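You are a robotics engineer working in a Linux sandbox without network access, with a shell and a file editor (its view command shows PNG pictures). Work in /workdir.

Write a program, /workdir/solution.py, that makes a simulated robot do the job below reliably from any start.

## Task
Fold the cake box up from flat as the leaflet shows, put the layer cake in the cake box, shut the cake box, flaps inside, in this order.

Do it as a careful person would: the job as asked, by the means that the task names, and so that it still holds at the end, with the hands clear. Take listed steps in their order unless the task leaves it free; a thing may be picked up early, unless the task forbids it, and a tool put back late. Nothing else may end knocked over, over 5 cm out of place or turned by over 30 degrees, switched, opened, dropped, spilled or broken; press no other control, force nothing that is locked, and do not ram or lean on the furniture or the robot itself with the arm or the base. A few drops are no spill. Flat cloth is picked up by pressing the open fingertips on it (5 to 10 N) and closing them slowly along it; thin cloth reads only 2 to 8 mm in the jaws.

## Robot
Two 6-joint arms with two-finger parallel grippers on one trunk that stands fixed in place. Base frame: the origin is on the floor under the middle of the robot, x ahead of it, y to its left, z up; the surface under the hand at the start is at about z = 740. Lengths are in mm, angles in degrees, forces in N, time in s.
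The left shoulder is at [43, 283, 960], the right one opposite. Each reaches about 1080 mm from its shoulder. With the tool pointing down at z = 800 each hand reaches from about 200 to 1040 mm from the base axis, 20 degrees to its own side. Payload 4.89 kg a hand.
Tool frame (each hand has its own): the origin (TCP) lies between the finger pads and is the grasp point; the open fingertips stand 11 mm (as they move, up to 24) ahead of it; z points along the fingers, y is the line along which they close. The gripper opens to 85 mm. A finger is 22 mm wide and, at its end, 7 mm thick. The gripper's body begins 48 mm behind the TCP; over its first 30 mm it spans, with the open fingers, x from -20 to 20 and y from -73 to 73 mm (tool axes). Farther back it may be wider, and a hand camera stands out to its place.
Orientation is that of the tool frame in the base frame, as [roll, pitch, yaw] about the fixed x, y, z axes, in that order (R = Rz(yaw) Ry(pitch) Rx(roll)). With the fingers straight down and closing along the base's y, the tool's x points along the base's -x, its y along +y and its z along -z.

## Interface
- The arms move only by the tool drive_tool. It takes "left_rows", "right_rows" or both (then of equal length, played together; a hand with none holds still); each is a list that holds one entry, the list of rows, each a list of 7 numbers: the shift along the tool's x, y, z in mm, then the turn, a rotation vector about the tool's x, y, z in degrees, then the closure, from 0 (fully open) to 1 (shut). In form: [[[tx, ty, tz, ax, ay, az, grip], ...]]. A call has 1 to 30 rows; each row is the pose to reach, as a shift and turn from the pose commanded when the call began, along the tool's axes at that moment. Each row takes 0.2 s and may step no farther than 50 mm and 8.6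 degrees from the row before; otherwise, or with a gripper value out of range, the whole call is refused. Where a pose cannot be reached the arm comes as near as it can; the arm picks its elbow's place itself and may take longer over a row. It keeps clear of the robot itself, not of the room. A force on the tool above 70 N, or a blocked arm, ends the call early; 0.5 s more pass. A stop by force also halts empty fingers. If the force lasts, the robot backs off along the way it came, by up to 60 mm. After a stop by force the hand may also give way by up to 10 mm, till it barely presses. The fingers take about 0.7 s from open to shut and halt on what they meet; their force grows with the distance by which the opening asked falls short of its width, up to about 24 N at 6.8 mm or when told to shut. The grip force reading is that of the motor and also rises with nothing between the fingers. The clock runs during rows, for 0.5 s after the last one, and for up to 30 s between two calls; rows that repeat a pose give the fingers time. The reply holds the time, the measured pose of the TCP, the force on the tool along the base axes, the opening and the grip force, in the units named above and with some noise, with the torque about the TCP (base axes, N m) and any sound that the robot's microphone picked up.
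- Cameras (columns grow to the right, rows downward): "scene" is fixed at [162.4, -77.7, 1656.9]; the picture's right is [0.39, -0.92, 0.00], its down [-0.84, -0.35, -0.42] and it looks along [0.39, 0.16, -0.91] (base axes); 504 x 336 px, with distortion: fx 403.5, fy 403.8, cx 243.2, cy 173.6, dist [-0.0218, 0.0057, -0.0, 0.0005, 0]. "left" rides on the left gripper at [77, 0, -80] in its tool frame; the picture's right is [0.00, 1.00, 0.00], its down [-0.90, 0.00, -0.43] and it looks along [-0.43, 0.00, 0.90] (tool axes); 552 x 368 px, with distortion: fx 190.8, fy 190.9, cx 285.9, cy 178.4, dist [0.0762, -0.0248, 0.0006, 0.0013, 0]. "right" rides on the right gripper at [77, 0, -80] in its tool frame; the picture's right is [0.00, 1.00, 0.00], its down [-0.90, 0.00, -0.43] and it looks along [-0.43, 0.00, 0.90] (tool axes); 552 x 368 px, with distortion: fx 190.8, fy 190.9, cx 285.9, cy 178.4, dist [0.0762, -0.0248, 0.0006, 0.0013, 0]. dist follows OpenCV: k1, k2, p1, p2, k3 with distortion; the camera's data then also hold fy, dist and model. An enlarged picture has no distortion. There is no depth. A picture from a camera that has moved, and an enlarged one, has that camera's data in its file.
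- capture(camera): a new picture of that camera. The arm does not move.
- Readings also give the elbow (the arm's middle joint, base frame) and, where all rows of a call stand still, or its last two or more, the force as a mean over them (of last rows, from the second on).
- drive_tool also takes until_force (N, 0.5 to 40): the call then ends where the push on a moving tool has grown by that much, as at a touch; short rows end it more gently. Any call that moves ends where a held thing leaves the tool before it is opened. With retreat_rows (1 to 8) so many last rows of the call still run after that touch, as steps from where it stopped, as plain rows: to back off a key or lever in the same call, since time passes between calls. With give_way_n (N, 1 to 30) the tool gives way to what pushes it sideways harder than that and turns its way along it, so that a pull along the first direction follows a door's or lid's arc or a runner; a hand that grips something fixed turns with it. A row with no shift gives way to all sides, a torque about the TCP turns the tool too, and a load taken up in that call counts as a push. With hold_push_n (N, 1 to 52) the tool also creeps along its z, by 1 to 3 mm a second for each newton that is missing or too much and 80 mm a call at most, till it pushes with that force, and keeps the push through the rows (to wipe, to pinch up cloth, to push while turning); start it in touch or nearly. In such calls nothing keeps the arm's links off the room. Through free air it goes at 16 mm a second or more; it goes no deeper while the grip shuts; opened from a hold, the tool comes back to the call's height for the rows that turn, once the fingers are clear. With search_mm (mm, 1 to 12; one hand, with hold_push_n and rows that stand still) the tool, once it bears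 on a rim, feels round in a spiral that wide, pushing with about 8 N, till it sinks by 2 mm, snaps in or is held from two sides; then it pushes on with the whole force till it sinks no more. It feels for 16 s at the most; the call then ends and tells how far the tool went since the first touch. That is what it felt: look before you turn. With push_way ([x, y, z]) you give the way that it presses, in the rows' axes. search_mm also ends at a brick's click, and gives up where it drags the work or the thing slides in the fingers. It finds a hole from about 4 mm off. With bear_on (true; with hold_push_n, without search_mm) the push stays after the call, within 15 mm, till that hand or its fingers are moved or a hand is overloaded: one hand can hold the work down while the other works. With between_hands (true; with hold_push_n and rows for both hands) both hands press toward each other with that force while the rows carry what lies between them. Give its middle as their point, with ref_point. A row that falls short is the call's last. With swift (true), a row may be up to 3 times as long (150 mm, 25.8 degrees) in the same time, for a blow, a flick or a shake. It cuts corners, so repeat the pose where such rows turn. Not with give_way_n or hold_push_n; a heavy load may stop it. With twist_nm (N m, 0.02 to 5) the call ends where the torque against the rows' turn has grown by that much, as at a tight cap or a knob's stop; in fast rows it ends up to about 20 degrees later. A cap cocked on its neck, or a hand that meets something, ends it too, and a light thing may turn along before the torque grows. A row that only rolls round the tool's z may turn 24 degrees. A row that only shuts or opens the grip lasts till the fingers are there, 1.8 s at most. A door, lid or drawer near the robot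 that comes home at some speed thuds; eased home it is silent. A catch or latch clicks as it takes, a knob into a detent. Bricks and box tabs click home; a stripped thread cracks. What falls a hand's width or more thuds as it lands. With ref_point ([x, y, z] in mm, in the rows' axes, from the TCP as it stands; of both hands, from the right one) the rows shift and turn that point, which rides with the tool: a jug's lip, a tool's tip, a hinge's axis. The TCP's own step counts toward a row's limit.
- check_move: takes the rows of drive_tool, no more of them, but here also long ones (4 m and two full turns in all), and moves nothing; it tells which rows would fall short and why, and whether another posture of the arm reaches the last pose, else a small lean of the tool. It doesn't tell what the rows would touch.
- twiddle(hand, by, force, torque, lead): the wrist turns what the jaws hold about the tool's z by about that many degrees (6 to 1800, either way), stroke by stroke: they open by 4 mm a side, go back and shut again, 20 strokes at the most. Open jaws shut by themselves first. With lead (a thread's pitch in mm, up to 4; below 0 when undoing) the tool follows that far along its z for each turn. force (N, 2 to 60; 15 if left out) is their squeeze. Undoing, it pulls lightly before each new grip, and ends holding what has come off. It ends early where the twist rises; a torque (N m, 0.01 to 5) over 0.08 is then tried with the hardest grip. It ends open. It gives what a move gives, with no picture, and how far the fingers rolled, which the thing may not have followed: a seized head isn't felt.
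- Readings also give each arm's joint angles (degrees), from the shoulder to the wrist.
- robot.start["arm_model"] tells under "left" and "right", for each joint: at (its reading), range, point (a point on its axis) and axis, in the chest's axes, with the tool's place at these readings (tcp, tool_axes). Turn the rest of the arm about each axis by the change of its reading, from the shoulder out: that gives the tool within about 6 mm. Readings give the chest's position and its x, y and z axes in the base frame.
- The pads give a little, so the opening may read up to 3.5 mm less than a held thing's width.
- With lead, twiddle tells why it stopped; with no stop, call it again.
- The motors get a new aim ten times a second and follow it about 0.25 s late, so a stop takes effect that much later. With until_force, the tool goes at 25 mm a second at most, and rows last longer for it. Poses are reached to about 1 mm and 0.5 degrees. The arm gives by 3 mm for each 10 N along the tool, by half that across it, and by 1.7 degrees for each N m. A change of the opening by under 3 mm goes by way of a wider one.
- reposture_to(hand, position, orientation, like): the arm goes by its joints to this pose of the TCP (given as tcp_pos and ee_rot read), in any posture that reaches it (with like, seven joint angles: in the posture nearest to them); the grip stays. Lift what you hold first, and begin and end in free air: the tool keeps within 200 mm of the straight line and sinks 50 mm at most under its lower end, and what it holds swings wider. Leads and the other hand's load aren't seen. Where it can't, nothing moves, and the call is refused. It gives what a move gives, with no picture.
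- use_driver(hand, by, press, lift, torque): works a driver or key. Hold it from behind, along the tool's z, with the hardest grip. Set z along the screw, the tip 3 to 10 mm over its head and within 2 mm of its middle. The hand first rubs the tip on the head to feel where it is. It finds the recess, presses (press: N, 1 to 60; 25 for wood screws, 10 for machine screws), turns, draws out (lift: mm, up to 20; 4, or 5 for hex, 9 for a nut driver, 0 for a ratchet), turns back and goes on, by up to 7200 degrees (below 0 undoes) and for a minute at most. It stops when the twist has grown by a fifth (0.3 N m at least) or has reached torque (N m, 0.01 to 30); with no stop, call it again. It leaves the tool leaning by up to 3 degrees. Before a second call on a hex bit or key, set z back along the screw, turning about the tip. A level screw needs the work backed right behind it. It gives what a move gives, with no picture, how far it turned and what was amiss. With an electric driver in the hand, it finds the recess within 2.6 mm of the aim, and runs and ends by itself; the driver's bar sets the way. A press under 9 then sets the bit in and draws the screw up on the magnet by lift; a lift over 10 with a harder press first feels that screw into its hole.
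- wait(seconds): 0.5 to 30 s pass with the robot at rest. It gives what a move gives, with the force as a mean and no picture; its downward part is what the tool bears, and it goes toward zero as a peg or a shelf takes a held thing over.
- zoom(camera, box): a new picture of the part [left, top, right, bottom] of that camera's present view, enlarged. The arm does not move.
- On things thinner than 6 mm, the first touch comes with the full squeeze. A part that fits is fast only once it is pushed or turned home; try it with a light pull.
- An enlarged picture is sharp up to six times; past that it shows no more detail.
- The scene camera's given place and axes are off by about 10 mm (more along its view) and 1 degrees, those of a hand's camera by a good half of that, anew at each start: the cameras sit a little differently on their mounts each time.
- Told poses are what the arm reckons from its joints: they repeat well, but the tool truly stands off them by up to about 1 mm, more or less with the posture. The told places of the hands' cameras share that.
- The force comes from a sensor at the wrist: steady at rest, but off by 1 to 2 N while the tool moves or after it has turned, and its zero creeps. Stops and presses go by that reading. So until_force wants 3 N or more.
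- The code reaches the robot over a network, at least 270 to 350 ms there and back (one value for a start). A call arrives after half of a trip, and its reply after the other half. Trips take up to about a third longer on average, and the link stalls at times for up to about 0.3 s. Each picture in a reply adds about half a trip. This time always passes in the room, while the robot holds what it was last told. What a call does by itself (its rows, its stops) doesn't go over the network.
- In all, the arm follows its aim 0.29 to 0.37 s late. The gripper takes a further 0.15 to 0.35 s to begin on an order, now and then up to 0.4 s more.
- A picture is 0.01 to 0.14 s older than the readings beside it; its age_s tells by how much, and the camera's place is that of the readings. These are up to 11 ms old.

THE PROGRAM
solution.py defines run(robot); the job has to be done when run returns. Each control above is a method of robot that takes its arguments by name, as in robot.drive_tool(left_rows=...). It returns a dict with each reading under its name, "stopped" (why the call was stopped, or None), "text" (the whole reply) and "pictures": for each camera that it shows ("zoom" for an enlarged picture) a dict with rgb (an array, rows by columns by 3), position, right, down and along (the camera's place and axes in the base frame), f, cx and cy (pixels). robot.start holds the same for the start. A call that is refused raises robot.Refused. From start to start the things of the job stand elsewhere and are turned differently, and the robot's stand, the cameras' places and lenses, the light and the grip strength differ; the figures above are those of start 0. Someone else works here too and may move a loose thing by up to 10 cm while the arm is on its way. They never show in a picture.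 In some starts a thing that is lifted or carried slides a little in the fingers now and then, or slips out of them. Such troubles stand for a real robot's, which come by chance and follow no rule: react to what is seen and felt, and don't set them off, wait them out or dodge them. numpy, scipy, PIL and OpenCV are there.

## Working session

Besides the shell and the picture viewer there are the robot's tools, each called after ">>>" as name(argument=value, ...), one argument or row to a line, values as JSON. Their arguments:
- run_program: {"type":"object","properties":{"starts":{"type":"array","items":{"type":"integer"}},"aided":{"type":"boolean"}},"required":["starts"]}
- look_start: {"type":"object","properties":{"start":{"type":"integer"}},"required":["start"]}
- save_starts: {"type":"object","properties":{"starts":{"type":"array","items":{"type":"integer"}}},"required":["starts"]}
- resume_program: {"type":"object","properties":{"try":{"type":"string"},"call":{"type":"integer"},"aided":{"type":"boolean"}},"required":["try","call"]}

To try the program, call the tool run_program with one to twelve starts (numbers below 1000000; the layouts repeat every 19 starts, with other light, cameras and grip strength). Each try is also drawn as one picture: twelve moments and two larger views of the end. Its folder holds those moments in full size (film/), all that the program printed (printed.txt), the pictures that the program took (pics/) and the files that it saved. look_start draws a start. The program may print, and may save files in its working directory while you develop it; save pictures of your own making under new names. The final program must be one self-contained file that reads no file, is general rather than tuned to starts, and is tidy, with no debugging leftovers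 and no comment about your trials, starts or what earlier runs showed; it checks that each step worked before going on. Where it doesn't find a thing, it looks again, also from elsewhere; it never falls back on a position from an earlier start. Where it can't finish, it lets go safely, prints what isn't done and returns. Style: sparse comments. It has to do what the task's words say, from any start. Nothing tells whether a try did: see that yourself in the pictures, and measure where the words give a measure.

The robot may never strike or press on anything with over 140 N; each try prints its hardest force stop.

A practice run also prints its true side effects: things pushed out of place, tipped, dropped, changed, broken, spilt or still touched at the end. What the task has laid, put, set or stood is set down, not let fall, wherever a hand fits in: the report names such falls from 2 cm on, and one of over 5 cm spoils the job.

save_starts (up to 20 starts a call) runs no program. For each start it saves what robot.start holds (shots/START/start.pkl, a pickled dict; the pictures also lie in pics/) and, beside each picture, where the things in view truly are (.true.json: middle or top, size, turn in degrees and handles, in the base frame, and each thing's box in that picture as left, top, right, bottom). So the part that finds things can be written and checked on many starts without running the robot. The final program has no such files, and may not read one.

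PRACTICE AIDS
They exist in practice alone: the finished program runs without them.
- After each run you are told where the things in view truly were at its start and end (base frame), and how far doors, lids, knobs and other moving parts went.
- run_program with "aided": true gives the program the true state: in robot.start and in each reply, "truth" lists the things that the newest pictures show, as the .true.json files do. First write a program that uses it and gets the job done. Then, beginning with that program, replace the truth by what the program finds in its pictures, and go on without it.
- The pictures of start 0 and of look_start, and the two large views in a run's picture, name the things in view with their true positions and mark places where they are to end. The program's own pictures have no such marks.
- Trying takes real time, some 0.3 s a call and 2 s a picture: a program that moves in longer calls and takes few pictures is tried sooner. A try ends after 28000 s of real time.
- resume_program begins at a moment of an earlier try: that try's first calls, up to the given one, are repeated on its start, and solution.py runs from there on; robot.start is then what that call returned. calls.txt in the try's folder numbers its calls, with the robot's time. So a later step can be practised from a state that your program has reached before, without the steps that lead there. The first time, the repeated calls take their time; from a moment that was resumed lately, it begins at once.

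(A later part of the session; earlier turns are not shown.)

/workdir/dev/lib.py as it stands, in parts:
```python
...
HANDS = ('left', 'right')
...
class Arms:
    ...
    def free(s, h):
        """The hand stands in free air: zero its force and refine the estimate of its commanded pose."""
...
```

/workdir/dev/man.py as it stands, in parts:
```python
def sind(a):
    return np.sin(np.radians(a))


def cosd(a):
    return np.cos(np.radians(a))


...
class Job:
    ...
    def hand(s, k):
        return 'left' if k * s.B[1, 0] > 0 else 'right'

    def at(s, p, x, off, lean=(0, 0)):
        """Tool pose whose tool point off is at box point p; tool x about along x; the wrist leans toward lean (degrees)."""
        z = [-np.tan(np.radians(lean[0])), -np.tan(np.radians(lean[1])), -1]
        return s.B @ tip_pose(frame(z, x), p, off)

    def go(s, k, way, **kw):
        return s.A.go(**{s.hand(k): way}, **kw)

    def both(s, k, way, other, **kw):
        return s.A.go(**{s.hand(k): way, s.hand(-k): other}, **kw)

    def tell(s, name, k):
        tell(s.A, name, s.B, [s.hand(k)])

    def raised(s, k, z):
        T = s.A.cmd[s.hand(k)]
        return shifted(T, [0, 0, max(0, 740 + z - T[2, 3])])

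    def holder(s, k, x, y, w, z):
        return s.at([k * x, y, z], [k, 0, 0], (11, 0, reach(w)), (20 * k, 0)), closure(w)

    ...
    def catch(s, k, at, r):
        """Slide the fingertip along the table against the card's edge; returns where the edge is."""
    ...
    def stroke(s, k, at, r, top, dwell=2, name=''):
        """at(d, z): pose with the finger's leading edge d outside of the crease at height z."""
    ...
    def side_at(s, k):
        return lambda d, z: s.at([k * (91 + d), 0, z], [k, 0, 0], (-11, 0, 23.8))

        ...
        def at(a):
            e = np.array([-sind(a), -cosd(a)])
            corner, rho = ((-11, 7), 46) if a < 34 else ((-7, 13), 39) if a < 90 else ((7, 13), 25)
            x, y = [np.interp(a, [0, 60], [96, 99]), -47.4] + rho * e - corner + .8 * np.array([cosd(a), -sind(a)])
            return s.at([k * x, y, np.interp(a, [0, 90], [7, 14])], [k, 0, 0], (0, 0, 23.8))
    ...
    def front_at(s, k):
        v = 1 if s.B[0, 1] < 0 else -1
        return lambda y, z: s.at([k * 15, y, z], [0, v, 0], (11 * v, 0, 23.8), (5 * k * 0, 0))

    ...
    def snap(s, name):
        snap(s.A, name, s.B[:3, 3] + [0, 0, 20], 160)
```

```bash
cd /workdir && ls && ls dev runs && cat dev/lib.py && cat dev/man.py && cat dev/e6.py
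```

```text
__pycache__
dev
geom.py
pics
runs
shots
show_truth.py
solution.py
start0
dev:
e1.py
e2.py
e3.py
e4.py
e5.py
e6.py
gview.py
lib.py
man.py
mk.sh
mont.py

runs:
002_start12
003_start3
004_start3
005_start2
006_start3
007_start3
008_start3
009_start3
010_start3
011_start18
011_start7
012_start18
013_start18
014_start12
014_start18
import re
import time
import cv2
import numpy as np
from scipy.spatial.transform import Rotation as Rot, Slerp

np.set_printoptions(precision=1, suppress=True, linewidth=160)
HANDS = ('left', 'right')


def pose(R, p):
    T = np.eye(4)
    T[:3, :3] = R
    T[:3, 3] = p
    return T


def rot(axis, deg):
    v = np.eye(3)['xyz'.index(axis)] if isinstance(axis, str) else np.asarray(axis, float) / np.linalg.norm(axis)
    return Rot.from_rotvec(v * np.radians(deg)).as_matrix()


def frame(z, x):
    z = np.asarray(z, float) / np.linalg.norm(z)
    x = np.asarray(x, float) - z * np.dot(x, z)
    x /= np.linalg.norm(x)
    return np.column_stack([x, np.cross(z, x), z])


def angle(Ra, Rb):
    return np.degrees(Rot.from_matrix(Ra.T @ Rb).magnitude())


def blend(A, B, t):
    v = Rot.from_matrix(A[:3, :3].T @ B[:3, :3]).as_rotvec()
    return pose(A[:3, :3] @ Rot.from_rotvec(v * t).as_matrix(), A[:3, 3] + t * (B[:3, 3] - A[:3, 3]))


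class Arms:
    def __init__(s, robot):
        s.robot = robot
        s.r = robot.start
        s.cmd = {h: s.meas(h) for h in HANDS}
        s.known = {h: 2 for h in HANDS}
        s.zero = {h: s.raw(h) for h in HANDS}
        s.grip = {h: float(np.clip(1 - s.r[h + '_grip_width'] / 85, 0, 1)) for h in HANDS}

    def meas(s, h):
        return pose(Rot.from_euler('xyz', s.r[h + '_ee_rot'], degrees=True).as_matrix(), s.r[h + '_tcp_pos'])

    def raw(s, h):
        return np.array(s.r[h + '_force'])

    def force(s, h):
        return s.raw(h) - s.zero[h]

    def free(s, h):
        """The hand stands in free air: zero its force and refine the estimate of its commanded pose."""
        s.zero[h] = s.raw(h)
        off = np.linalg.norm(s.meas(h)[:3, 3] - s.cmd[h][:3, 3])
        if off > 2:
            if s.known[h]:
                print('   short by', round(off, 1), h, [l for l in s.r['text'].split('\n') if 'short' in l or 'reach' in l])
            s.known[h] = 0
        s.cmd[h] = blend(s.cmd[h], s.meas(h), 1 / (1 + s.known[h]))
        s.known[h] = min(s.known[h] + 1, 6)

    def rows(s, h, path):
        inv = np.linalg.inv(s.cmd[h])
        out = []
        for T, g in path:
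            D = inv @ T
            out.append([*map(float, D[:3, 3]), *map(float, Rot.from_matrix(D[:3, :3]).as_rotvec(degrees=True)), float(g)])
        return [out]

    def resync(s, h):
        T = s.meas(h)
        f = T[:3, :3].T @ s.force(h)
        T[:3, 3] -= T[:3, :3] @ (f * [.15, .15, .3])
        s.cmd[h], s.known[h] = T, 0

    def play(s, paths, **kw):
        """Plays the rows; returns how many were done before a stop, or None if there was none."""
        n = len(next(iter(paths.values())))
        for i in range(0, n, 30):
            part = {h: p[i:i + 30] for h, p in paths.items()}
            s.r = s.robot.drive_tool(**{h + '_rows': s.rows(h, p) for h, p in part.items()}, **kw)
            why = s.r['stopped']
            row = re.search(r'row (\d+)', why or '')
            done = int(row.group(1)) if row else 30
            for h, p in part.items():
                s.cmd[h], s.grip[h] = p[:done][-1]
                if why or 'hold_push_n' in kw or 'out of reach' in s.r['text']:
                    s.resync(h)
            if why:
                print('   stop:', why[:70])
                if 'held thing' not in why and 'until_force' not in kw:
                    raise RuntimeError(why)
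                return i + done
            if 'out of reach' in s.r['text']:
                raise RuntimeError([l for l in s.r['text'].split('\n') if 'out of reach' in l])

    def go(s, left=None, right=None, step=40, turn=8, **kw):
        """left/right: a pose, (pose, grip) or a list of these; lists of both hands run in step."""
        ways = {}
        for h, w in (('left', left), ('right', right)):
            if w is not None:
                g, ways[h] = s.grip[h], [(s.cmd[h], s.grip[h])]
                for k in (w if isinstance(w, list) else [w]):
                    T, g = k if isinstance(k, tuple) else (k, g)
                    ways[h].append((T, g))
        m = max(len(w) for w in ways.values())
        ways = {h: w + [w[-1]] * (m - len(w)) for h, w in ways.items()}
        paths = {h: [] for h in ways}
        for i in range(1, m):
            n = 1
            for w in ways.values():
                A, B = w[i - 1][0], w[i][0]
                n = max(n, int(np.ceil(np.linalg.norm(A[:3, 3] - B[:3, 3]) / step - 1e-6)), int(np.ceil(angle(A[:3, :3], B[:3, :3]) / turn - 1e-6)))
            for h, w in ways.items():
                (A, ga), (B, gb) = w[i - 1], w[i]
                paths[h] += [(blend(A, B, k / n), ga + (gb - ga) * k / n) for k in range(1, n + 1)]
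        done = s.play(paths, **kw)
        if done is not None and 'held thing' in s.r['stopped']:
            return s.go(**{h: p[done - 1:] for h, p in paths.items()}, step=step, turn=turn, **kw)
        return done is None


def shifted(T, d):
    T = T.copy()
    T[:3, 3] += d
    return T


def tip_pose(R, p, off):
    """The tool pose with turn R whose tool-frame point off lies at p."""
    return pose(R, np.asarray(p, float) - R @ np.asarray(off, float))


def truth(r):
    t = r.get('truth')
    if isinstance(t, dict):
        t = t.get('things', t)
    return {k['name'].replace('cake box ', ''): k for k in t}


def box_frame(r):
    b = truth(r)['cake box']
    return pose(rot('z', b['yaw']), [b['centre'][0], b['centre'][1], 740])


def project(p, X):
    d = np.atleast_2d(X) - p['position']
    z = d @ p['along']
    return np.column_stack([p['cx'] + p['f'] * (d @ p['right']) / z, p['cy'] + p['f'] * (d @ p['down']) / z])


def snap(A, name, X, half=190):
    p = A.robot.start['pictures']['scene'] if 'scene' in A.robot.start.get('pictures', {}) else A.robot.capture(camera='scene')['pictures']['scene']
    c = project(p, X)[0]
    w = half * p['f'] / np.linalg.norm(np.asarray(X) - p['position'])
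    h = w * 2 / 3
    c = np.clip(c, [w, h], [504 - w, 336 - h])
    r = A.robot.zoom(camera='scene', box=[int(c[0] - w), int(c[1] - h), int(c[0] + w), int(c[1] + h)])
    cv2.imwrite(name + '.png', r['pictures']['zoom']['rgb'][:, :, ::-1])
    if 'truth' in r:
        state(r, name)
    return r


SHORT = {'left side': 'LS', 'right side': 'RS', 'left front ear': 'LE', 'right front ear': 'RE', 'front wall': 'FW', 'wall top': 'WT', 'inner wall': 'IW',
         'back wall': 'BW', 'lid': 'LID', 'left lid wing': 'LW', 'right lid wing': 'RW', 'lid flap': 'FL'}


WATCH = list(SHORT.values())


def st(r):
    T = truth(r)
    b = T.get('cake box')
    return (f"box {b['centre'][0]:.0f},{b['centre'][1]:.0f},{b['centre'][2]:.0f} y{b['yaw']:.0f} t{b['tilt']} " if b else '') + ' '.join(f"{v}={T[k]['now']:.0f}" for k, v in SHORT.items() if k in T and v in WATCH and abs(T[k]['now']) >= .5)


def state(r, name=''):
    print('  >', name, st(r))


def v3(v):
    return '[' + ' '.join(f'{x:.1f}' for x in v) + ']'


def tell(A, name, B=None, hands=HANDS):
    B = np.eye(4) if B is None else B
    print(name, f"t={A.r['time_s']:.0f}", ' | '.join(f"{h[0]} p{v3((np.linalg.inv(B) @ A.meas(h))[:3, 3])} f{v3(B[:3, :3].T @ A.force(h))}" + (f" w{A.r[h + '_grip_width']}" if A.r[h + '_grip_width'] > .05 else '') for h in hands), st(A.r) if 'truth' in A.r else '')
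    extra = [l for l in A.r['text'].split('\n') if not l.startswith(('left_', 'right_', 'left joints', 'right joints', 'chest', 'time', 'stopped'))]
    if extra:
        print('   !!', extra)

def sind(a):
    return np.sin(np.radians(a))


def cosd(a):
    return np.cos(np.radians(a))


def reach(w):
    """How far the fingertips stand ahead of the TCP at opening w."""
    return 23.8 + 57.15 * (np.sqrt(1 - (w / 114.3 - .106) ** 2) - .994)


def closure(w):
    return float(np.clip(1 - w / 85, 0, 1))


class Job:
    def __init__(s, robot):
        s.robot, s.A = robot, Arms(robot)
        s.B = box_frame(robot.start)

    def locate(s):
        s.B = box_frame(s.A.r)

    def hand(s, k):
        return 'left' if k * s.B[1, 0] > 0 else 'right'

    def at(s, p, x, off, lean=(0, 0)):
        """Tool pose whose tool point off is at box point p; tool x about along x; the wrist leans toward lean (degrees)."""
        z = [-np.tan(np.radians(lean[0])), -np.tan(np.radians(lean[1])), -1]
        return s.B @ tip_pose(frame(z, x), p, off)

    def go(s, k, way, **kw):
        return s.A.go(**{s.hand(k): way}, **kw)

    def both(s, k, way, other, **kw):
        return s.A.go(**{s.hand(k): way, s.hand(-k): other}, **kw)

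    def tell(s, name, k):
        tell(s.A, name, s.B, [s.hand(k)])

    def raised(s, k, z):
        T = s.A.cmd[s.hand(k)]
        return shifted(T, [0, 0, max(0, 740 + z - T[2, 3])])

    def holder(s, k, x, y, w, z):
        return s.at([k * x, y, z], [k, 0, 0], (11, 0, reach(w)), (20 * k, 0)), closure(w)

    def swap(s, k, start, x, y, w, z=75):
        """Hand k goes to the start of its stroke while the other hand takes up holding the card down."""
        T, g = start
        over = shifted(T, [0, 0, 740 + z + 24 - T[2, 3]])
        s.both(k, [s.raised(k, z + 24), (over, g), shifted(T, [0, 0, 8])], [s.raised(-k, z + 24), s.holder(-k, x, y, w, z), s.holder(-k, x, y, w, 5)])
        for h in HANDS:
            s.A.free(h)
        T = s.A.cmd[s.hand(-k)]
        s.go(-k, [T] * 4, hold_push_n=15, bear_on=True, push_way=[float(v) for v in -T[2, :3]])

    def catch(s, k, at, r):
        """Slide the fingertip along the table against the card's edge; returns where the edge is."""
        h = s.hand(k)
        out = at(1, 0)[:3, 3] - at(0, 0)[:3, 3]
        where = lambda: (s.A.meas(h)[:3, 3] - at(0, 0)[:3, 3]) @ np.column_stack([out, [0, 0, 1]])
        z = -.7
        for _ in range(5):
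            s.go(k, [at(r + 5, z)] * 3)
            push = s.A.force(h)[2]
            if push > 1.2:
                break
            z -= 1
        z += (push - 1.5) * .3
        d = r - 2.2
        for _ in range(5):
            s.go(k, [at(d, z)] * 3, step=4)
            push = s.A.force(h) @ out
            if push > 6:
                break
            d -= 1.2
        print(f'   catch z {z:.1f} d {d:.1f} at {v3(where())} push {push:.1f} fz {s.A.force(h)[2]:.1f}')
        return where()[0], d, z

    def stroke(s, k, at, r, top, dwell=2, name=''):
        """at(d, z): pose with the finger's leading edge d outside of the crease at height z."""
        edge, d, z = s.catch(k, at, r)
        at0, at = at, lambda dd, zz: at0(dd + d - (r - 1.5) * 1 if dd > r * .7 else dd, zz + z + .4)

        def arc(a):
            if a <= 45:
                return at((r - 1.5) * cosd(a), (r - 1.5) * sind(a))
            if a <= 90:
                return at(r * cosd(a) + .8 * sind(a) - 1.1 * (90 - a) / 45, r * sind(a) - 1 - 6 * (a - 45) / 45)
            return at((r - 7) * cosd(a) + .8 * sind(a), (r - 7) * sind(a) + .8 - .8 * cosd(a))
        s.go(k, [arc(a) for a in [3, 7, 13, 22, 33, 45, 60, 75, 90, *np.linspace(90, top, 5)[1:]]] + [arc(top)] * dwell)
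        s.tell(name + ' top', k)
        s.go(k, [arc(a) for a in np.linspace(top, 60, 5)[1:]])
        s.tell(name + ' rest', k)

    def side_at(s, k):
        return lambda d, z: s.at([k * (91 + d), 0, z], [k, 0, 0], (-11, 0, 23.8))

    def ear(s, k):
        """The shut fingertip rolls on the ear's outer face, corner after corner, so that it does not drag the side along."""
        def at(a):
            e = np.array([-sind(a), -cosd(a)])
            corner, rho = ((-11, 7), 46) if a < 34 else ((-7, 13), 39) if a < 90 else ((7, 13), 25)
            x, y = [np.interp(a, [0, 60], [96, 99]), -47.4] + rho * e - corner + .8 * np.array([cosd(a), -sind(a)])
            return s.at([k * x, y, np.interp(a, [0, 90], [7, 14])], [k, 0, 0], (0, 0, 23.8))
        return at

    def fold_ear(s, k, top=145):
        at = s.ear(k)
        s.go(k, [at(-25)] + [at(a) for a in (-10, 5, 20, 34, 48)], step=15)
        s.tell('ear 48', k)
        s.go(k, [at(a) for a in (62, 76, 90)], step=15)
        s.tell('ear 90', k)
        s.go(k, [at(a) for a in np.linspace(90, top, 5)[1:]] + [at(top)] * 2, step=15)
        s.tell('ear top', k)
        s.go(k, [at(a) for a in np.linspace(top, 60, 5)[1:]])
        s.tell('ear rest', k)

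    def front_at(s, k):
        v = 1 if s.B[0, 1] < 0 else -1
        return lambda y, z: s.at([k * 15, y, z], [0, v, 0], (11 * v, 0, 23.8), (5 * k * 0, 0))

    def raise_front(s, k):
        at0 = s.front_at(k)
        at = lambda d, z: at0(-49.5 - d, z)
        edge, d, z = s.catch(k, at, 88)
        first = [at(47 + (d - 47) * cosd(a), (d - 47) * sind(a) + z + .4) for a in (3, 7, 13, 22, 33, 45)]
        s.go(k, first + first[-1:])
        s.tell('bite', k)
        s.go(k, [first[-2], first[-3], at(d + 4, 10), at(d + 6, 1)])
        s.tell('let down', k)
        def arc(a):
            R = np.interp(a, [0, 45, 90], [edge - 3, edge - 4, edge - 2])
            return at(R * cosd(a), max(R * sind(a) - np.interp(a, [40, 90], [9, 18]), 1))
        for part in ((6, 9, 14, 20), (27, 34, 42), (50, 58, 66), (78, 90)):
            s.go(k, [arc(a) for a in part])
            s.tell(f'front {part[-1]}', k)
        return at

    def roll_at(s, k):
        def at(f, u, w=None, rho=31):
            d = lambda a: np.array([-cosd(a), sind(a)])
            c = np.array([-49.5, .8]) + 42.2 * d(f) + 4.8 * d(f + u / 2) + (rho if f + u <= 180 else rho - 7) * d(f + u) + .8 * d(f + u - 90)
            face = c[0] - 7 if f + u <= 180 else c[0]
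            w = face + 50.3 if w is None else w
            return s.at([k * 25, face - w / 2, c[1]], [k, 0, 0], (0, 0, reach(w))), closure(w)
        return at

    def roll(s, k):
        at = s.roll_at(k)
        T, g = at(35, 10, 60)
        s.go(k, [s.raised(k, 130), (shifted(T, [0, 0, 50]), g), T])
        s.go(k, [at(f, u, 60) for f, u in ((50, 20), (65, 25), (80, 30), (86, 45), (88, 60))], step=8)
        s.tell('roll 60', k)
        s.go(k, [at(f, u, 60) for f, u in ((88, 75), (88, 90), (88, 100), (88, 115))], step=8)
        s.tell('roll 115', k)
        s.snap('f2')
        s.go(k, [at(90, 118, 45), at(90, 120)], step=3)
        s.tell('roll 120', k)
        s.go(k, [at(90, u) for u in (130, 140, 150, 160)])
        s.tell('roll 160', k)
        s.snap('f3')
        T, g = at(90, 180)
        s.go(k, [at(90, 170), (T, g), (T, 1), (T, 1), (T, 1)])
        s.tell('roll 180', k)
        s.go(k, [(T, closure(20))] * 4)
        s.tell('open', k)
        s.go(k, [s.raised(k, 120)])
        s.tell('clear', k)
        s.snap('f4')

    def snap(s, name):
        snap(s.A, name, s.B[:3, 3] + [0, 0, 20], 160)

def run(robot):
    J = Job(robot); A = J.A
    k = -1 if J.hand(-1) == 'left' else 1
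    at=J.raise_front(k)
    J.snap('f1')
    for d,z in ((-8,70),(-16,70),(-24,69),(-32,66),(-38,58),(-40,50)):
        J.go(k,[at(d,z)]*2); J.tell(f'over {d}',k)
    J.snap('f2')
    J.go(k,[at(-24,71),at(0,74),at(45,74)],step=12); J.tell('back',k)
    J.snap('f3')
```

```bash
cd /workdir && cat runs/014_start18/calls.txt | cut -c1-220 && cat dev/e5.py && cat dev/mk.sh dev/mont.py
```

```text
1 0.2 s zoom
2 4.4 s drive_tool
3 6.3 s drive_tool
4 7.9 s drive_tool
5 9.7 s drive_tool
6 11.3 s drive_tool
7 15.3 s drive_tool
8 17.1 s drive_tool
9 19.5 s drive_tool
10 21.3 s drive_tool
11 22.9 s drive_tool
12 24.7 s drive_tool
13 28.7 s drive_tool
14 30.6 s drive_tool
15 32.3 s drive_tool
16 34.5 s drive_tool
17 36.1 s drive_tool
18 38.4 s drive_tool
19 40.2 s drive_tool
20 41.6 s drive_tool
21 44.3 s drive_tool
22 46.9 s drive_tool
23 49.1 s drive_tool
24 50.7 s drive_tool
25 52.9 s drive_tool
26 54.7 s drive_tool
27 58.9 s drive_tool
28 60.6 s drive_tool
29 62.1 s drive_tool
30 64.0 s drive_tool
31 65.6 s drive_tool
32 67.2 s drive_tool
33 69.2 s drive_tool
34 70.8 s drive_tool
35 72.4 s drive_tool
36 73.9 s drive_tool
37 74.2 s zoom
38 75.9 s drive_tool
39 77.2 s drive_tool
40 78.7 s drive_tool
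41 80.1 s drive_tool
42 81.5 s drive_tool
43 83.0 s drive_tool
44 83.5 s zoom
45 86.6 s drive_tool
46 87.0 s zoom

def run(robot):
    J = Job(robot); A = J.A
    k = -1 if J.hand(-1) == 'left' else 1
    J.snap('s0')
    J.swap(k, (J.side_at(k)(47, 0), 1), 55, 0, 56)
    J.stroke(k, J.side_at(k), 42, 145, name='side')
    J.swap(-k, (J.side_at(-k)(47, 0), 1), 55, 0, 56)
    J.stroke(-k, J.side_at(-k), 42, 145, name='side')
    J.go(-k, [J.side_at(-k)(35, 30), J.ear(-k)(-25)])
    J.fold_ear(-k)
    J.swap(k, (J.ear(k)(-25), 1), 50, 55, 50)
    J.fold_ear(k)
    J.locate()
    at = J.front_at(k)
    J.go(k, [J.raised(k, 100), at(-143, 70), at(-143, 8)])
    A.free(J.hand(k))
    at=J.raise_front(k)
    J.snap('f1')
    for d,z in ((-8,74),(-16,73),(-24,71),(-32,66),(-38,58),(-40,50)):
        J.go(k,[at(d,z)]*2); J.tell(f'over {d}',k)
    J.snap('f2')
    J.go(k,[at(-24,71),at(0,74),at(45,74)],step=12); J.tell('back',k)
    J.snap('f3')
#!/bin/bash
cd /workdir/dev; cat "$@" > ../solution.py; python3 -m py_compile ../solution.py
import sys,glob,cv2,numpy as np,os
# mont.py cols scale files...
cols=int(sys.argv[1]); sc=float(sys.argv[2]); fs=sys.argv[3:]
ims=[]
for f in fs:
    im=cv2.imread(f); im=cv2.resize(im,(int(504*sc),int(336*sc)),interpolation=cv2.INTER_AREA if sc<1 else cv2.INTER_CUBIC)
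    cv2.putText(im,os.path.basename(f)[:-4],(4,14),0,.5,(255,255,0),1,cv2.LINE_AA); ims.append(im)
while len(ims)%cols: ims.append(ims[0]*0)
cv2.imwrite('/workdir/pics/m.png',np.vstack([np.hstack(ims[i:i+cols]) for i in range(0,len(ims),cols)]))
```

>>> resume_program(
  try="014_start18",
  call=27,
  aided=true,
)

```text
start 18: the program ran to its end; ended at 92 s after 23 calls; force stops 0; side effects: cake box is still touched; cake box back is still touched; cake box inner is still touched; picture: runs/015_start18/film.png
truly, at the start (base frame, mm): cake box middle [515.0, 159.0, 741.0], turned 94.0 degrees; layer cake middle [536.0, -103.0, 767.0], turned 105.0 degrees; cake box inside top [514.0, 159.0, 742.0], turned 94.0 degrees; cake board middle [536.0, -103.0, 746.0], turned 101.0 degrees; cake box left side middle [524.0, 47.0, 741.0], turned to -0.0 degrees (shut 90.0, open 0.0); cake box left front ear middle [598.0, 53.0, 741.0], turned to -0.0 degrees (shut 90.0, open 0.0); cake box right front ear middle [580.0, 276.0, 741.0], turned to -0.0 degrees (shut 90.0, open 0.0); cake box right side middle [506.0, 271.0, 741.0], turned to -0.0 degrees (shut 90.0, open 0.0); cake box left lid wing middle [383.0, 46.0, 741.0], turned to 0.0 degrees (shut 90.0, open 0.0); box leaflet middle [830.0, 229.0, 873.0], turned -84.0 degrees; cake box front wall middle [586.0, 164.0, 741.0], turned to -0.0 degrees (shut 90.0, open 0.0); cake box wall top middle [609.0, 166.0, 741.0], turned to -0.0 degrees (shut 90.0, open 0.0); cake box inner wall middle [632.0, 168.0, 741.0], turned to -0.0 degrees (shut 90.0, open 0.0); cake box back wall middle [445.0, 153.0, 741.0], turned to 0.0 degrees (shut 90.0, open 0.0); cake box right lid wing middle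 [367.0, 250.0, 741.0], turned to 0.0 degrees (shut 90.0, open 0.0); cake box lid middle [378.0, 148.0, 741.0], turned to 0.0 degrees (shut 90.0, open 0.0)
truly, at the end (base frame, mm): cake box middle [515.0, 159.0, 741.0], turned 95.0 degrees; layer cake middle [536.0, -103.0, 767.0], turned 105.0 degrees; cake box inside top [514.0, 159.0, 742.0], turned 95.0 degrees; cake box back wall middle [445.0, 153.0, 741.0], turned to -0.0 degrees (shut 90.0, open 0.0); cake box left side middle [523.0, 62.0, 761.0], turned to 71.2 degrees (shut 90.0, open 0.0); cake box wall top middle [557.0, 163.0, 784.0], turned to 38.0 degrees (shut 90.0, open 0.0); cake box lid middle [378.0, 148.0, 741.0], turned to 0.3 degrees (shut 90.0, open 0.0); cake box inner wall middle [537.0, 161.0, 794.0], turned to 18.9 degrees (shut 90.0, open 0.0); cake box left front ear middle [555.0, 87.0, 768.0], turned to 120.7 degrees (shut 90.0, open 0.0); cake box front wall middle [562.0, 163.0, 762.0], turned to 98.5 degrees (shut 90.0, open 0.0); cake box left lid wing middle [384.0, 45.0, 741.0], turned to 0.2 degrees (shut 90.0, open 0.0); cake box right front ear middle [543.0, 237.0, 768.0], turned to 120.8 degrees (shut 90.0, open 0.0); cake box lid flap middle [315.0, 143.0, 741.0], turned to -0.0 degrees (shut 90.0, open 0.0); cake box right side middle [508.0, 257.0, 761.0], turned to 71.1 degrees (shut 90.0, open 0.0); cake box right lid wing middle [367.0, 250.0, 741.0], turned to 0.0 degrees (shut 90.0, open 0.0); box leaflet middle [830.0, 229.0, 873.0], turned -84.0 degrees
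truly, parts that move: cake box left side turns from 90 (shut) to 0 (open) degrees: -0 at the start, -0 to 144.5 on the way, 71.2 at the end; cake box left front ear turns from 90 (shut) to 0 (open) degrees: -0 at the start, -13.4 to 151.4 on the way, 120.7 at the end; cake box right front ear turns from 90 (shut) to 0 (open) degrees: -0 at the start, -11.9 to 148.4 on the way, 120.8 at the end; cake box right side turns from 90 (shut) to 0 (open) degrees: -0 at the start, -0 to 143.6 on the way, 71.1 at the end; cake box left lid wing turns from 90 (shut) to 0 (open) degrees: 0 at the start, 0 to 0.2 on the way, 0.2 at the end; cake box front wall turns from 90 (shut) to 0 (open) degrees: -0 at the start, -0.1 to 106.5 on the way, 98.5 at the end; cake box wall top turns from 90 (shut) to 0 (open) degrees: -0 at the start, -0 to 38 on the way, 38 at the end; cake box inner wall turns from 90 (shut) to 0 (open) degrees: -0 at the start, -0 to 20.2 on the way, 18.9 at the end
   catch z -1.6 d 84.6 at [86.4 -0.2] push 6.3 fz 1.5
bite t=68 l p[15.5 -136.8 51.4] f[2.7 -6.8 3.2] box 515,159,741 y95 t0 LS=66 RS=65 LE=78 RE=78 WT=20 IW=20
let down t=70 l p[14.8 -151.2 25.3] f[0.1 0.8 0.5] box 515,159,741 y95 t0 LS=66 RS=65 LE=78 RE=78 WT=6 IW=6
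front 20 t=72 l p[15.3 -139.8 43.7] f[0.6 -1.9 0.1] box 515,159,741 y95 t0 LS=66 RS=65 LE=78 RE=78 FW=6 WT=13 IW=13
front 42 t=74 l p[15.1 -122.3 70.6] f[0.2 -1.9 -0.1] box 515,159,741 y95 t0 LS=66 RS=65 LE=78 RE=78 FW=23 WT=20 IW=19
front 66 t=75 l p[14.5 -94.8 86.8] f[0.7 -0.9 0.2] box 515,159,741 y95 t0 LS=66 RS=65 LE=78 RE=78 FW=46 WT=22 IW=18
front 90 t=77 l p[14.5 -61.0 90.9] f[-0.0 -0.6 0.1] box 515,159,741 y95 t0 LS=66 RS=65 LE=85 RE=85 FW=80 WT=16 IW=12
  > f1 box 515,159,741 y95 t0 LS=66 RS=65 LE=85 RE=85 FW=80 WT=16 IW=12
over -8 t=79 l p[14.8 -52.1 93.8] f[-0.6 -0.9 0.2] box 515,159,741 y95 t0 LS=66 RS=65 LE=91 RE=91 FW=87 WT=14 IW=11
over -16 t=81 l p[15.0 -44.9 94.2] f[-1.1 -0.7 0.0] box 515,159,741 y95 t0 LS=66 RS=66 LE=99 RE=99 FW=93 WT=13 IW=11
over -24 t=82 l p[14.7 -36.4 93.6] f[-0.2 -1.1 -0.5] box 515,159,741 y95 t0 LS=67 RS=66 LE=113 RE=112 FW=99 WT=14 IW=11
over -32 t=84 l p[15.2 -28.4 90.3] f[-0.9 -0.8 1.3] box 515,159,741 y95 t0 LS=67 RS=66 LE=125 RE=124 FW=105 WT=15 IW=12
over -38 t=85 l p[14.7 -25.1 87.5] f[0.8 -5.7 11.2] box 515,159,741 y95 t0 LS=67 RS=67 LE=128 RE=128 FW=106 WT=18 IW=13
over -40 t=86 l p[14.8 -23.2 79.5] f[0.6 -5.5 12.1] box 515,159,741 y95 t0 LS=70 RS=70 LE=127 RE=127 FW=101 WT=37 IW=19
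  > f2 box 515,159,741 y95 t0 LS=70 RS=70 LE=127 RE=127 FW=101 WT=38 IW=19
back t=90 l p[15.1 -105.7 98.3] f[-0.2 0.7 -0.1] box 515,159,741 y95 t0 LS=71 RS=71 LE=121 RE=121 FW=98 WT=38 IW=19
  > f3 box 515,159,741 y95 t0 LS=71 RS=71 LE=121 RE=121 FW=98 WT=38 IW=19
```

```bash
cd /workdir && python3 dev/mont.py 3 1.2 runs/015_start18/f1.png runs/015_start18/f2.png runs/015_start18/f3.png; ls runs/015_start18 runs/015_start18/*/ | head -50
```

```text
runs/015_start18:
calls.txt
f1.png
f2.png
f3.png
film
film.png
pics
printed.txt
solution.py

runs/015_start18/film/:
00_0s.png
01_11s.png
02_17s.png
03_29s.png
04_40s.png
05_47s.png
06_59s.png
07_64s.png
08_75s.png
09_82s.png
10_87s.png
11_92s.png

runs/015_start18/pics/:
052_scene.json
052_scene.png
053_zoom.json
053_zoom.png
061_scene.json
061_scene.png
062_zoom.json
062_zoom.png
064_scene.json
064_scene.png
065_zoom.json
065_zoom.png
```

View /workdir/pics/m.png

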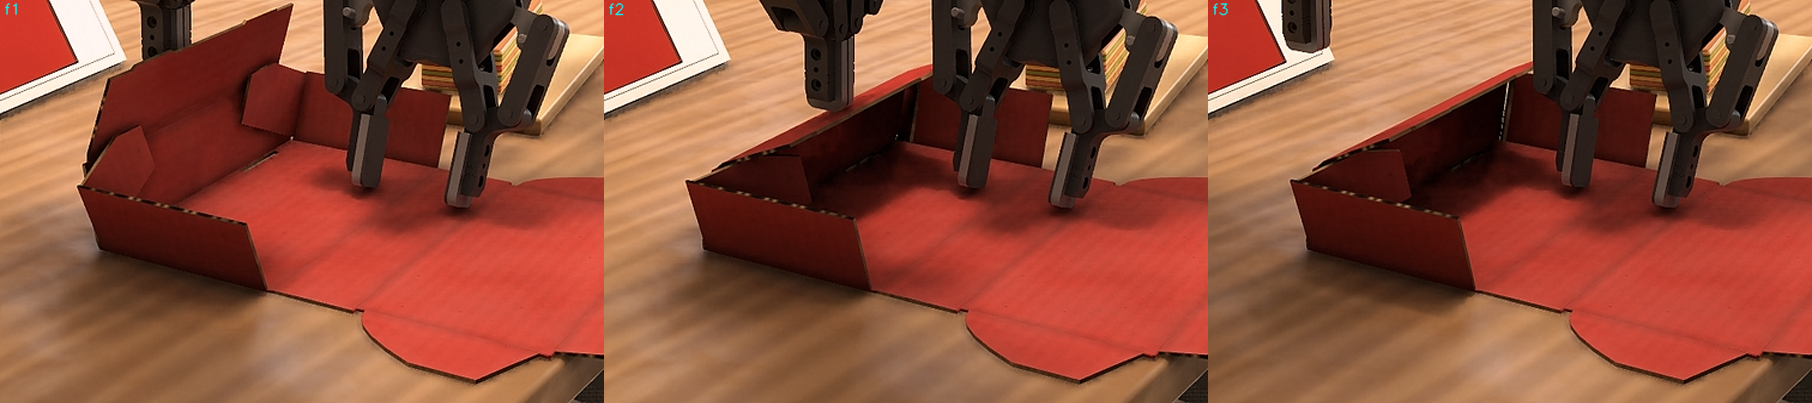

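View /workdir/runs/015_start18/film.png

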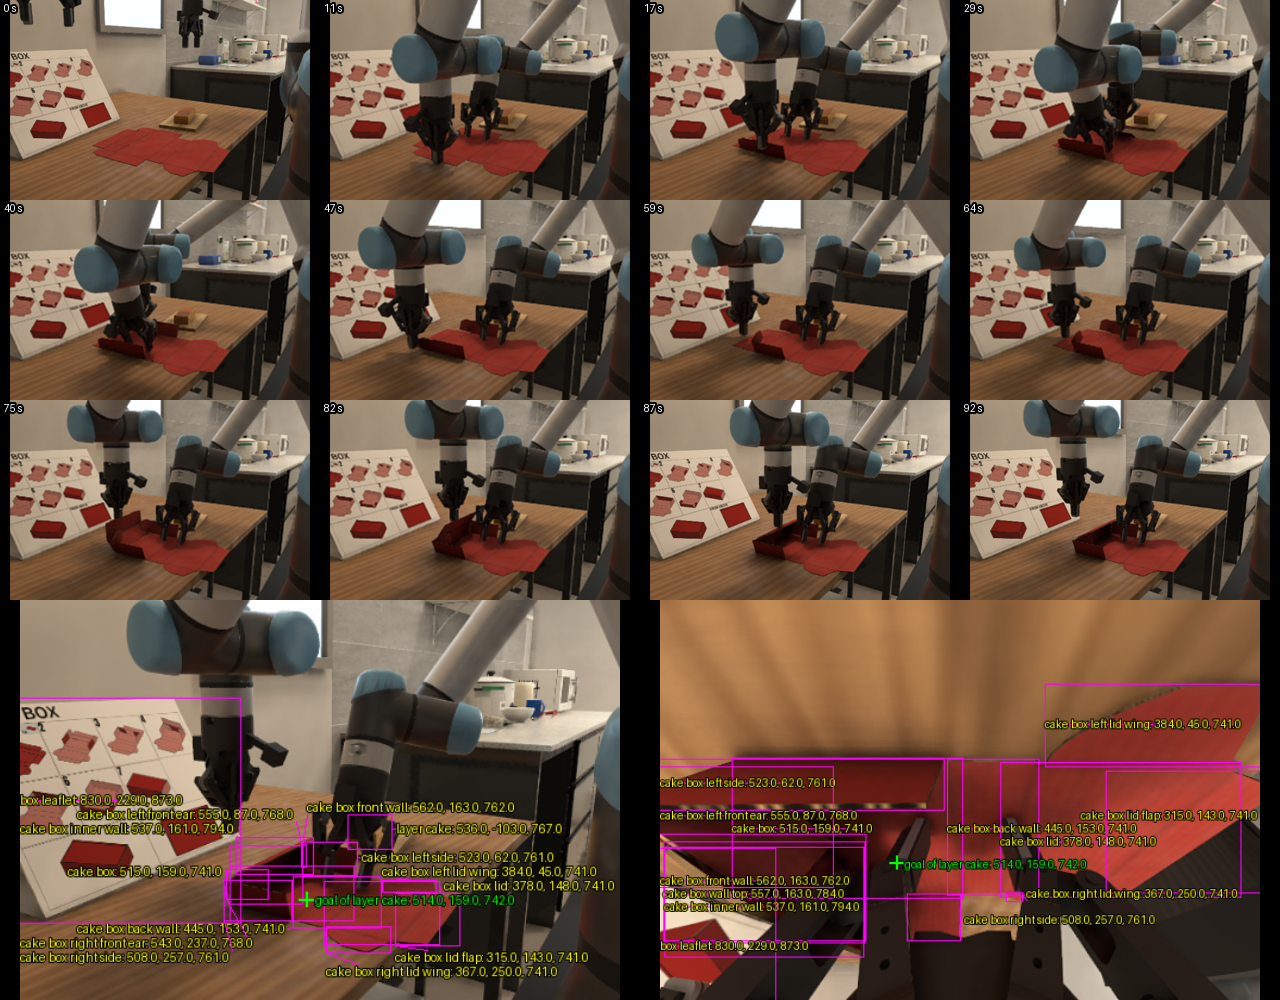

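```bash
cd /workdir && python3 -c "
import cv2,numpy as np
a=[cv2.imread('runs/015_start18/f%d.png'%i) for i in (1,2,3)]
print(a[0].shape)
h,w=a[0].shape[:2]
b=[cv2.resize(np.clip(x[int(h*.1):int(h*.8),int(w*.1):int(w*.62)].astype(float)*1.6,0,255).astype('uint8'),(800,720),interpolation=cv2.INTER_CUBIC) for x in a[1:]]
cv2.imwrite('pics/m.png',np.hstack(b))"; ls runs/002_start12
```

```text
(332, 504, 3)
b1.png
b2.png
b3.png
blank.png
cake.png
calls.txt
film
film.png
l1.png
l2.png
l3.png
l4.png
l5.png
l6.png
leaf.png
pics
printed.txt
solution.py
```

View /workdir/pics/m.png

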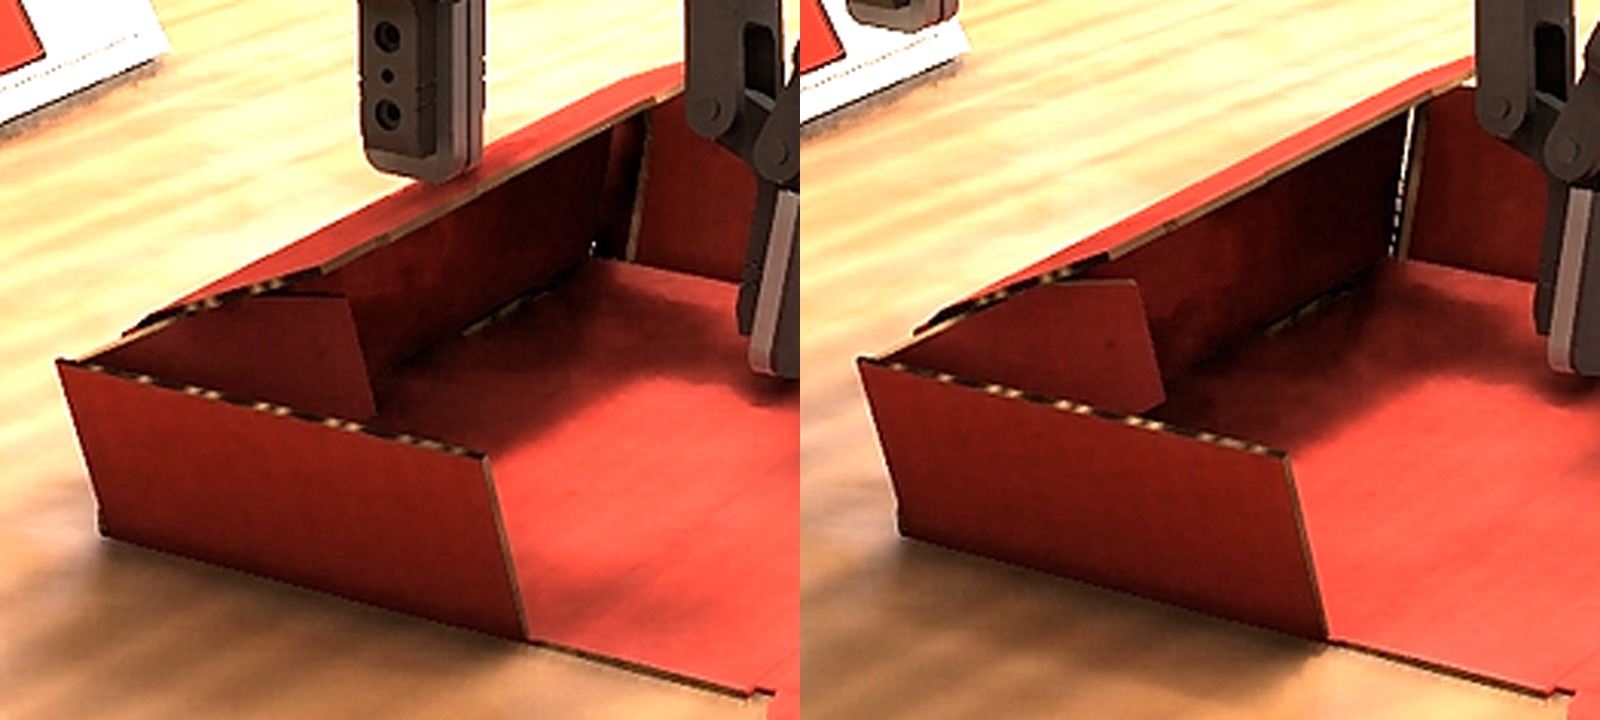

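```bash
cd /workdir && python3 - <<'E'
import re
s=open('dev/man.py').read()
a=s.index("    def stroke("); b=s.index("    def side_at(")
s=s[:a]+'''    def stroke(s, k, at, r, top, dwell=2, name='', back=60):
        """at(d, z): pose with the finger's leading edge d outside of the crease at height z."""
        _, d, z = s.catch(k, at, r)

        def arc(a):
            fade = np.interp(a, [45, 90], [1, 0])
            if a <= 90:
                out, up = (r + (d - r) * fade) * cosd(a) + .8 * sind(a) * (1 - fade), (r + (d - r) * fade) * sind(a) - 7 * (1 - fade)
            else:
                out, up = (r - 7) * cosd(a) + .8 * sind(a), (r - 7) * sind(a) + .8 - .8 * cosd(a)
            return at(out, up + z + .4)
        s.go(k, [arc(a) for a in [3, 7, 13, 22, 33, 45]])
        s.tell(name + ' 45', k)
        s.go(k, [arc(a) for a in [60, 75, 90, *np.linspace(90, top, 5)[1:]]] + [arc(top)] * dwell)
        s.tell(name + ' top', k)
        if back is not None:
            s.go(k, [arc(a) for a in np.linspace(top, back, 5)[1:]])
            s.tell(name + ' rest', k)

    def bear(s, k):
        T = s.A.cmd[s.hand(k)]
        s.go(k, [T] * 4, hold_push_n=15, bear_on=True, push_way=[float(v) for v in -T[2, :3]])

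'''+s[b:]
s=s.replace('''        T = s.A.cmd[s.hand(-k)]
        s.go(-k, [T] * 4, hold_push_n=15, bear_on=True, push_way=[float(v) for v in -T[2, :3]])
''','''        s.bear(-k)
''',1)
s=s.replace('''    def front_at(s, k):''','''    def front_at(s, k, x=15):''').replace("s.at([k * 15, y, z], [0, v, 0], (11 * v, 0, 23.8), (5 * k * 0, 0))","s.at([k * x, y, z], [0, v, 0], (11 * v, 0, 23.8))")
open('dev/man.py','w').write(s)
open('dev/e7.py','w').write('''
def run(robot):
    J = Job(robot); A = J.A
    k = -1 if J.hand(-1) == 'left' else 1
    f = J.front_at(k, 52)
    hold = lambda z: (J.at([-k * 22, -60, z], [-k, 0, 0], (11, 0, 23.8), (-22 * k, 8)), 1)
    J.both(k, [f(-146, 20), f(-146, 20), f(-146, 8)], [J.raised(-k, 110), hold(80), hold(5)])
    for h in HANDS: A.free(h)
    J.bear(-k)
    J.snap('f0')
    J.stroke(k, lambda d, z: f(-91.7 - d, z), 47.8, 130, name='hook')
    J.snap('f1')
    J.both(k, [f(-125, 40), f(-125, 8), f(-100, 8)], [hold(80), J.holder(-k, 45, 20, 50, 75), J.holder(-k, 45, 20, 50, 5)])
    for h in HANDS: A.free(h)
    J.bear(-k)
    J.tell('pre', k)
    J.stroke(k, lambda d, z: f(-49.5 - d, z), 43, 90, name='front', back=None)
    J.snap('f2')
''')
E
dev/mk.sh lib.py man.py e7.py
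```

```text
(no output)
```

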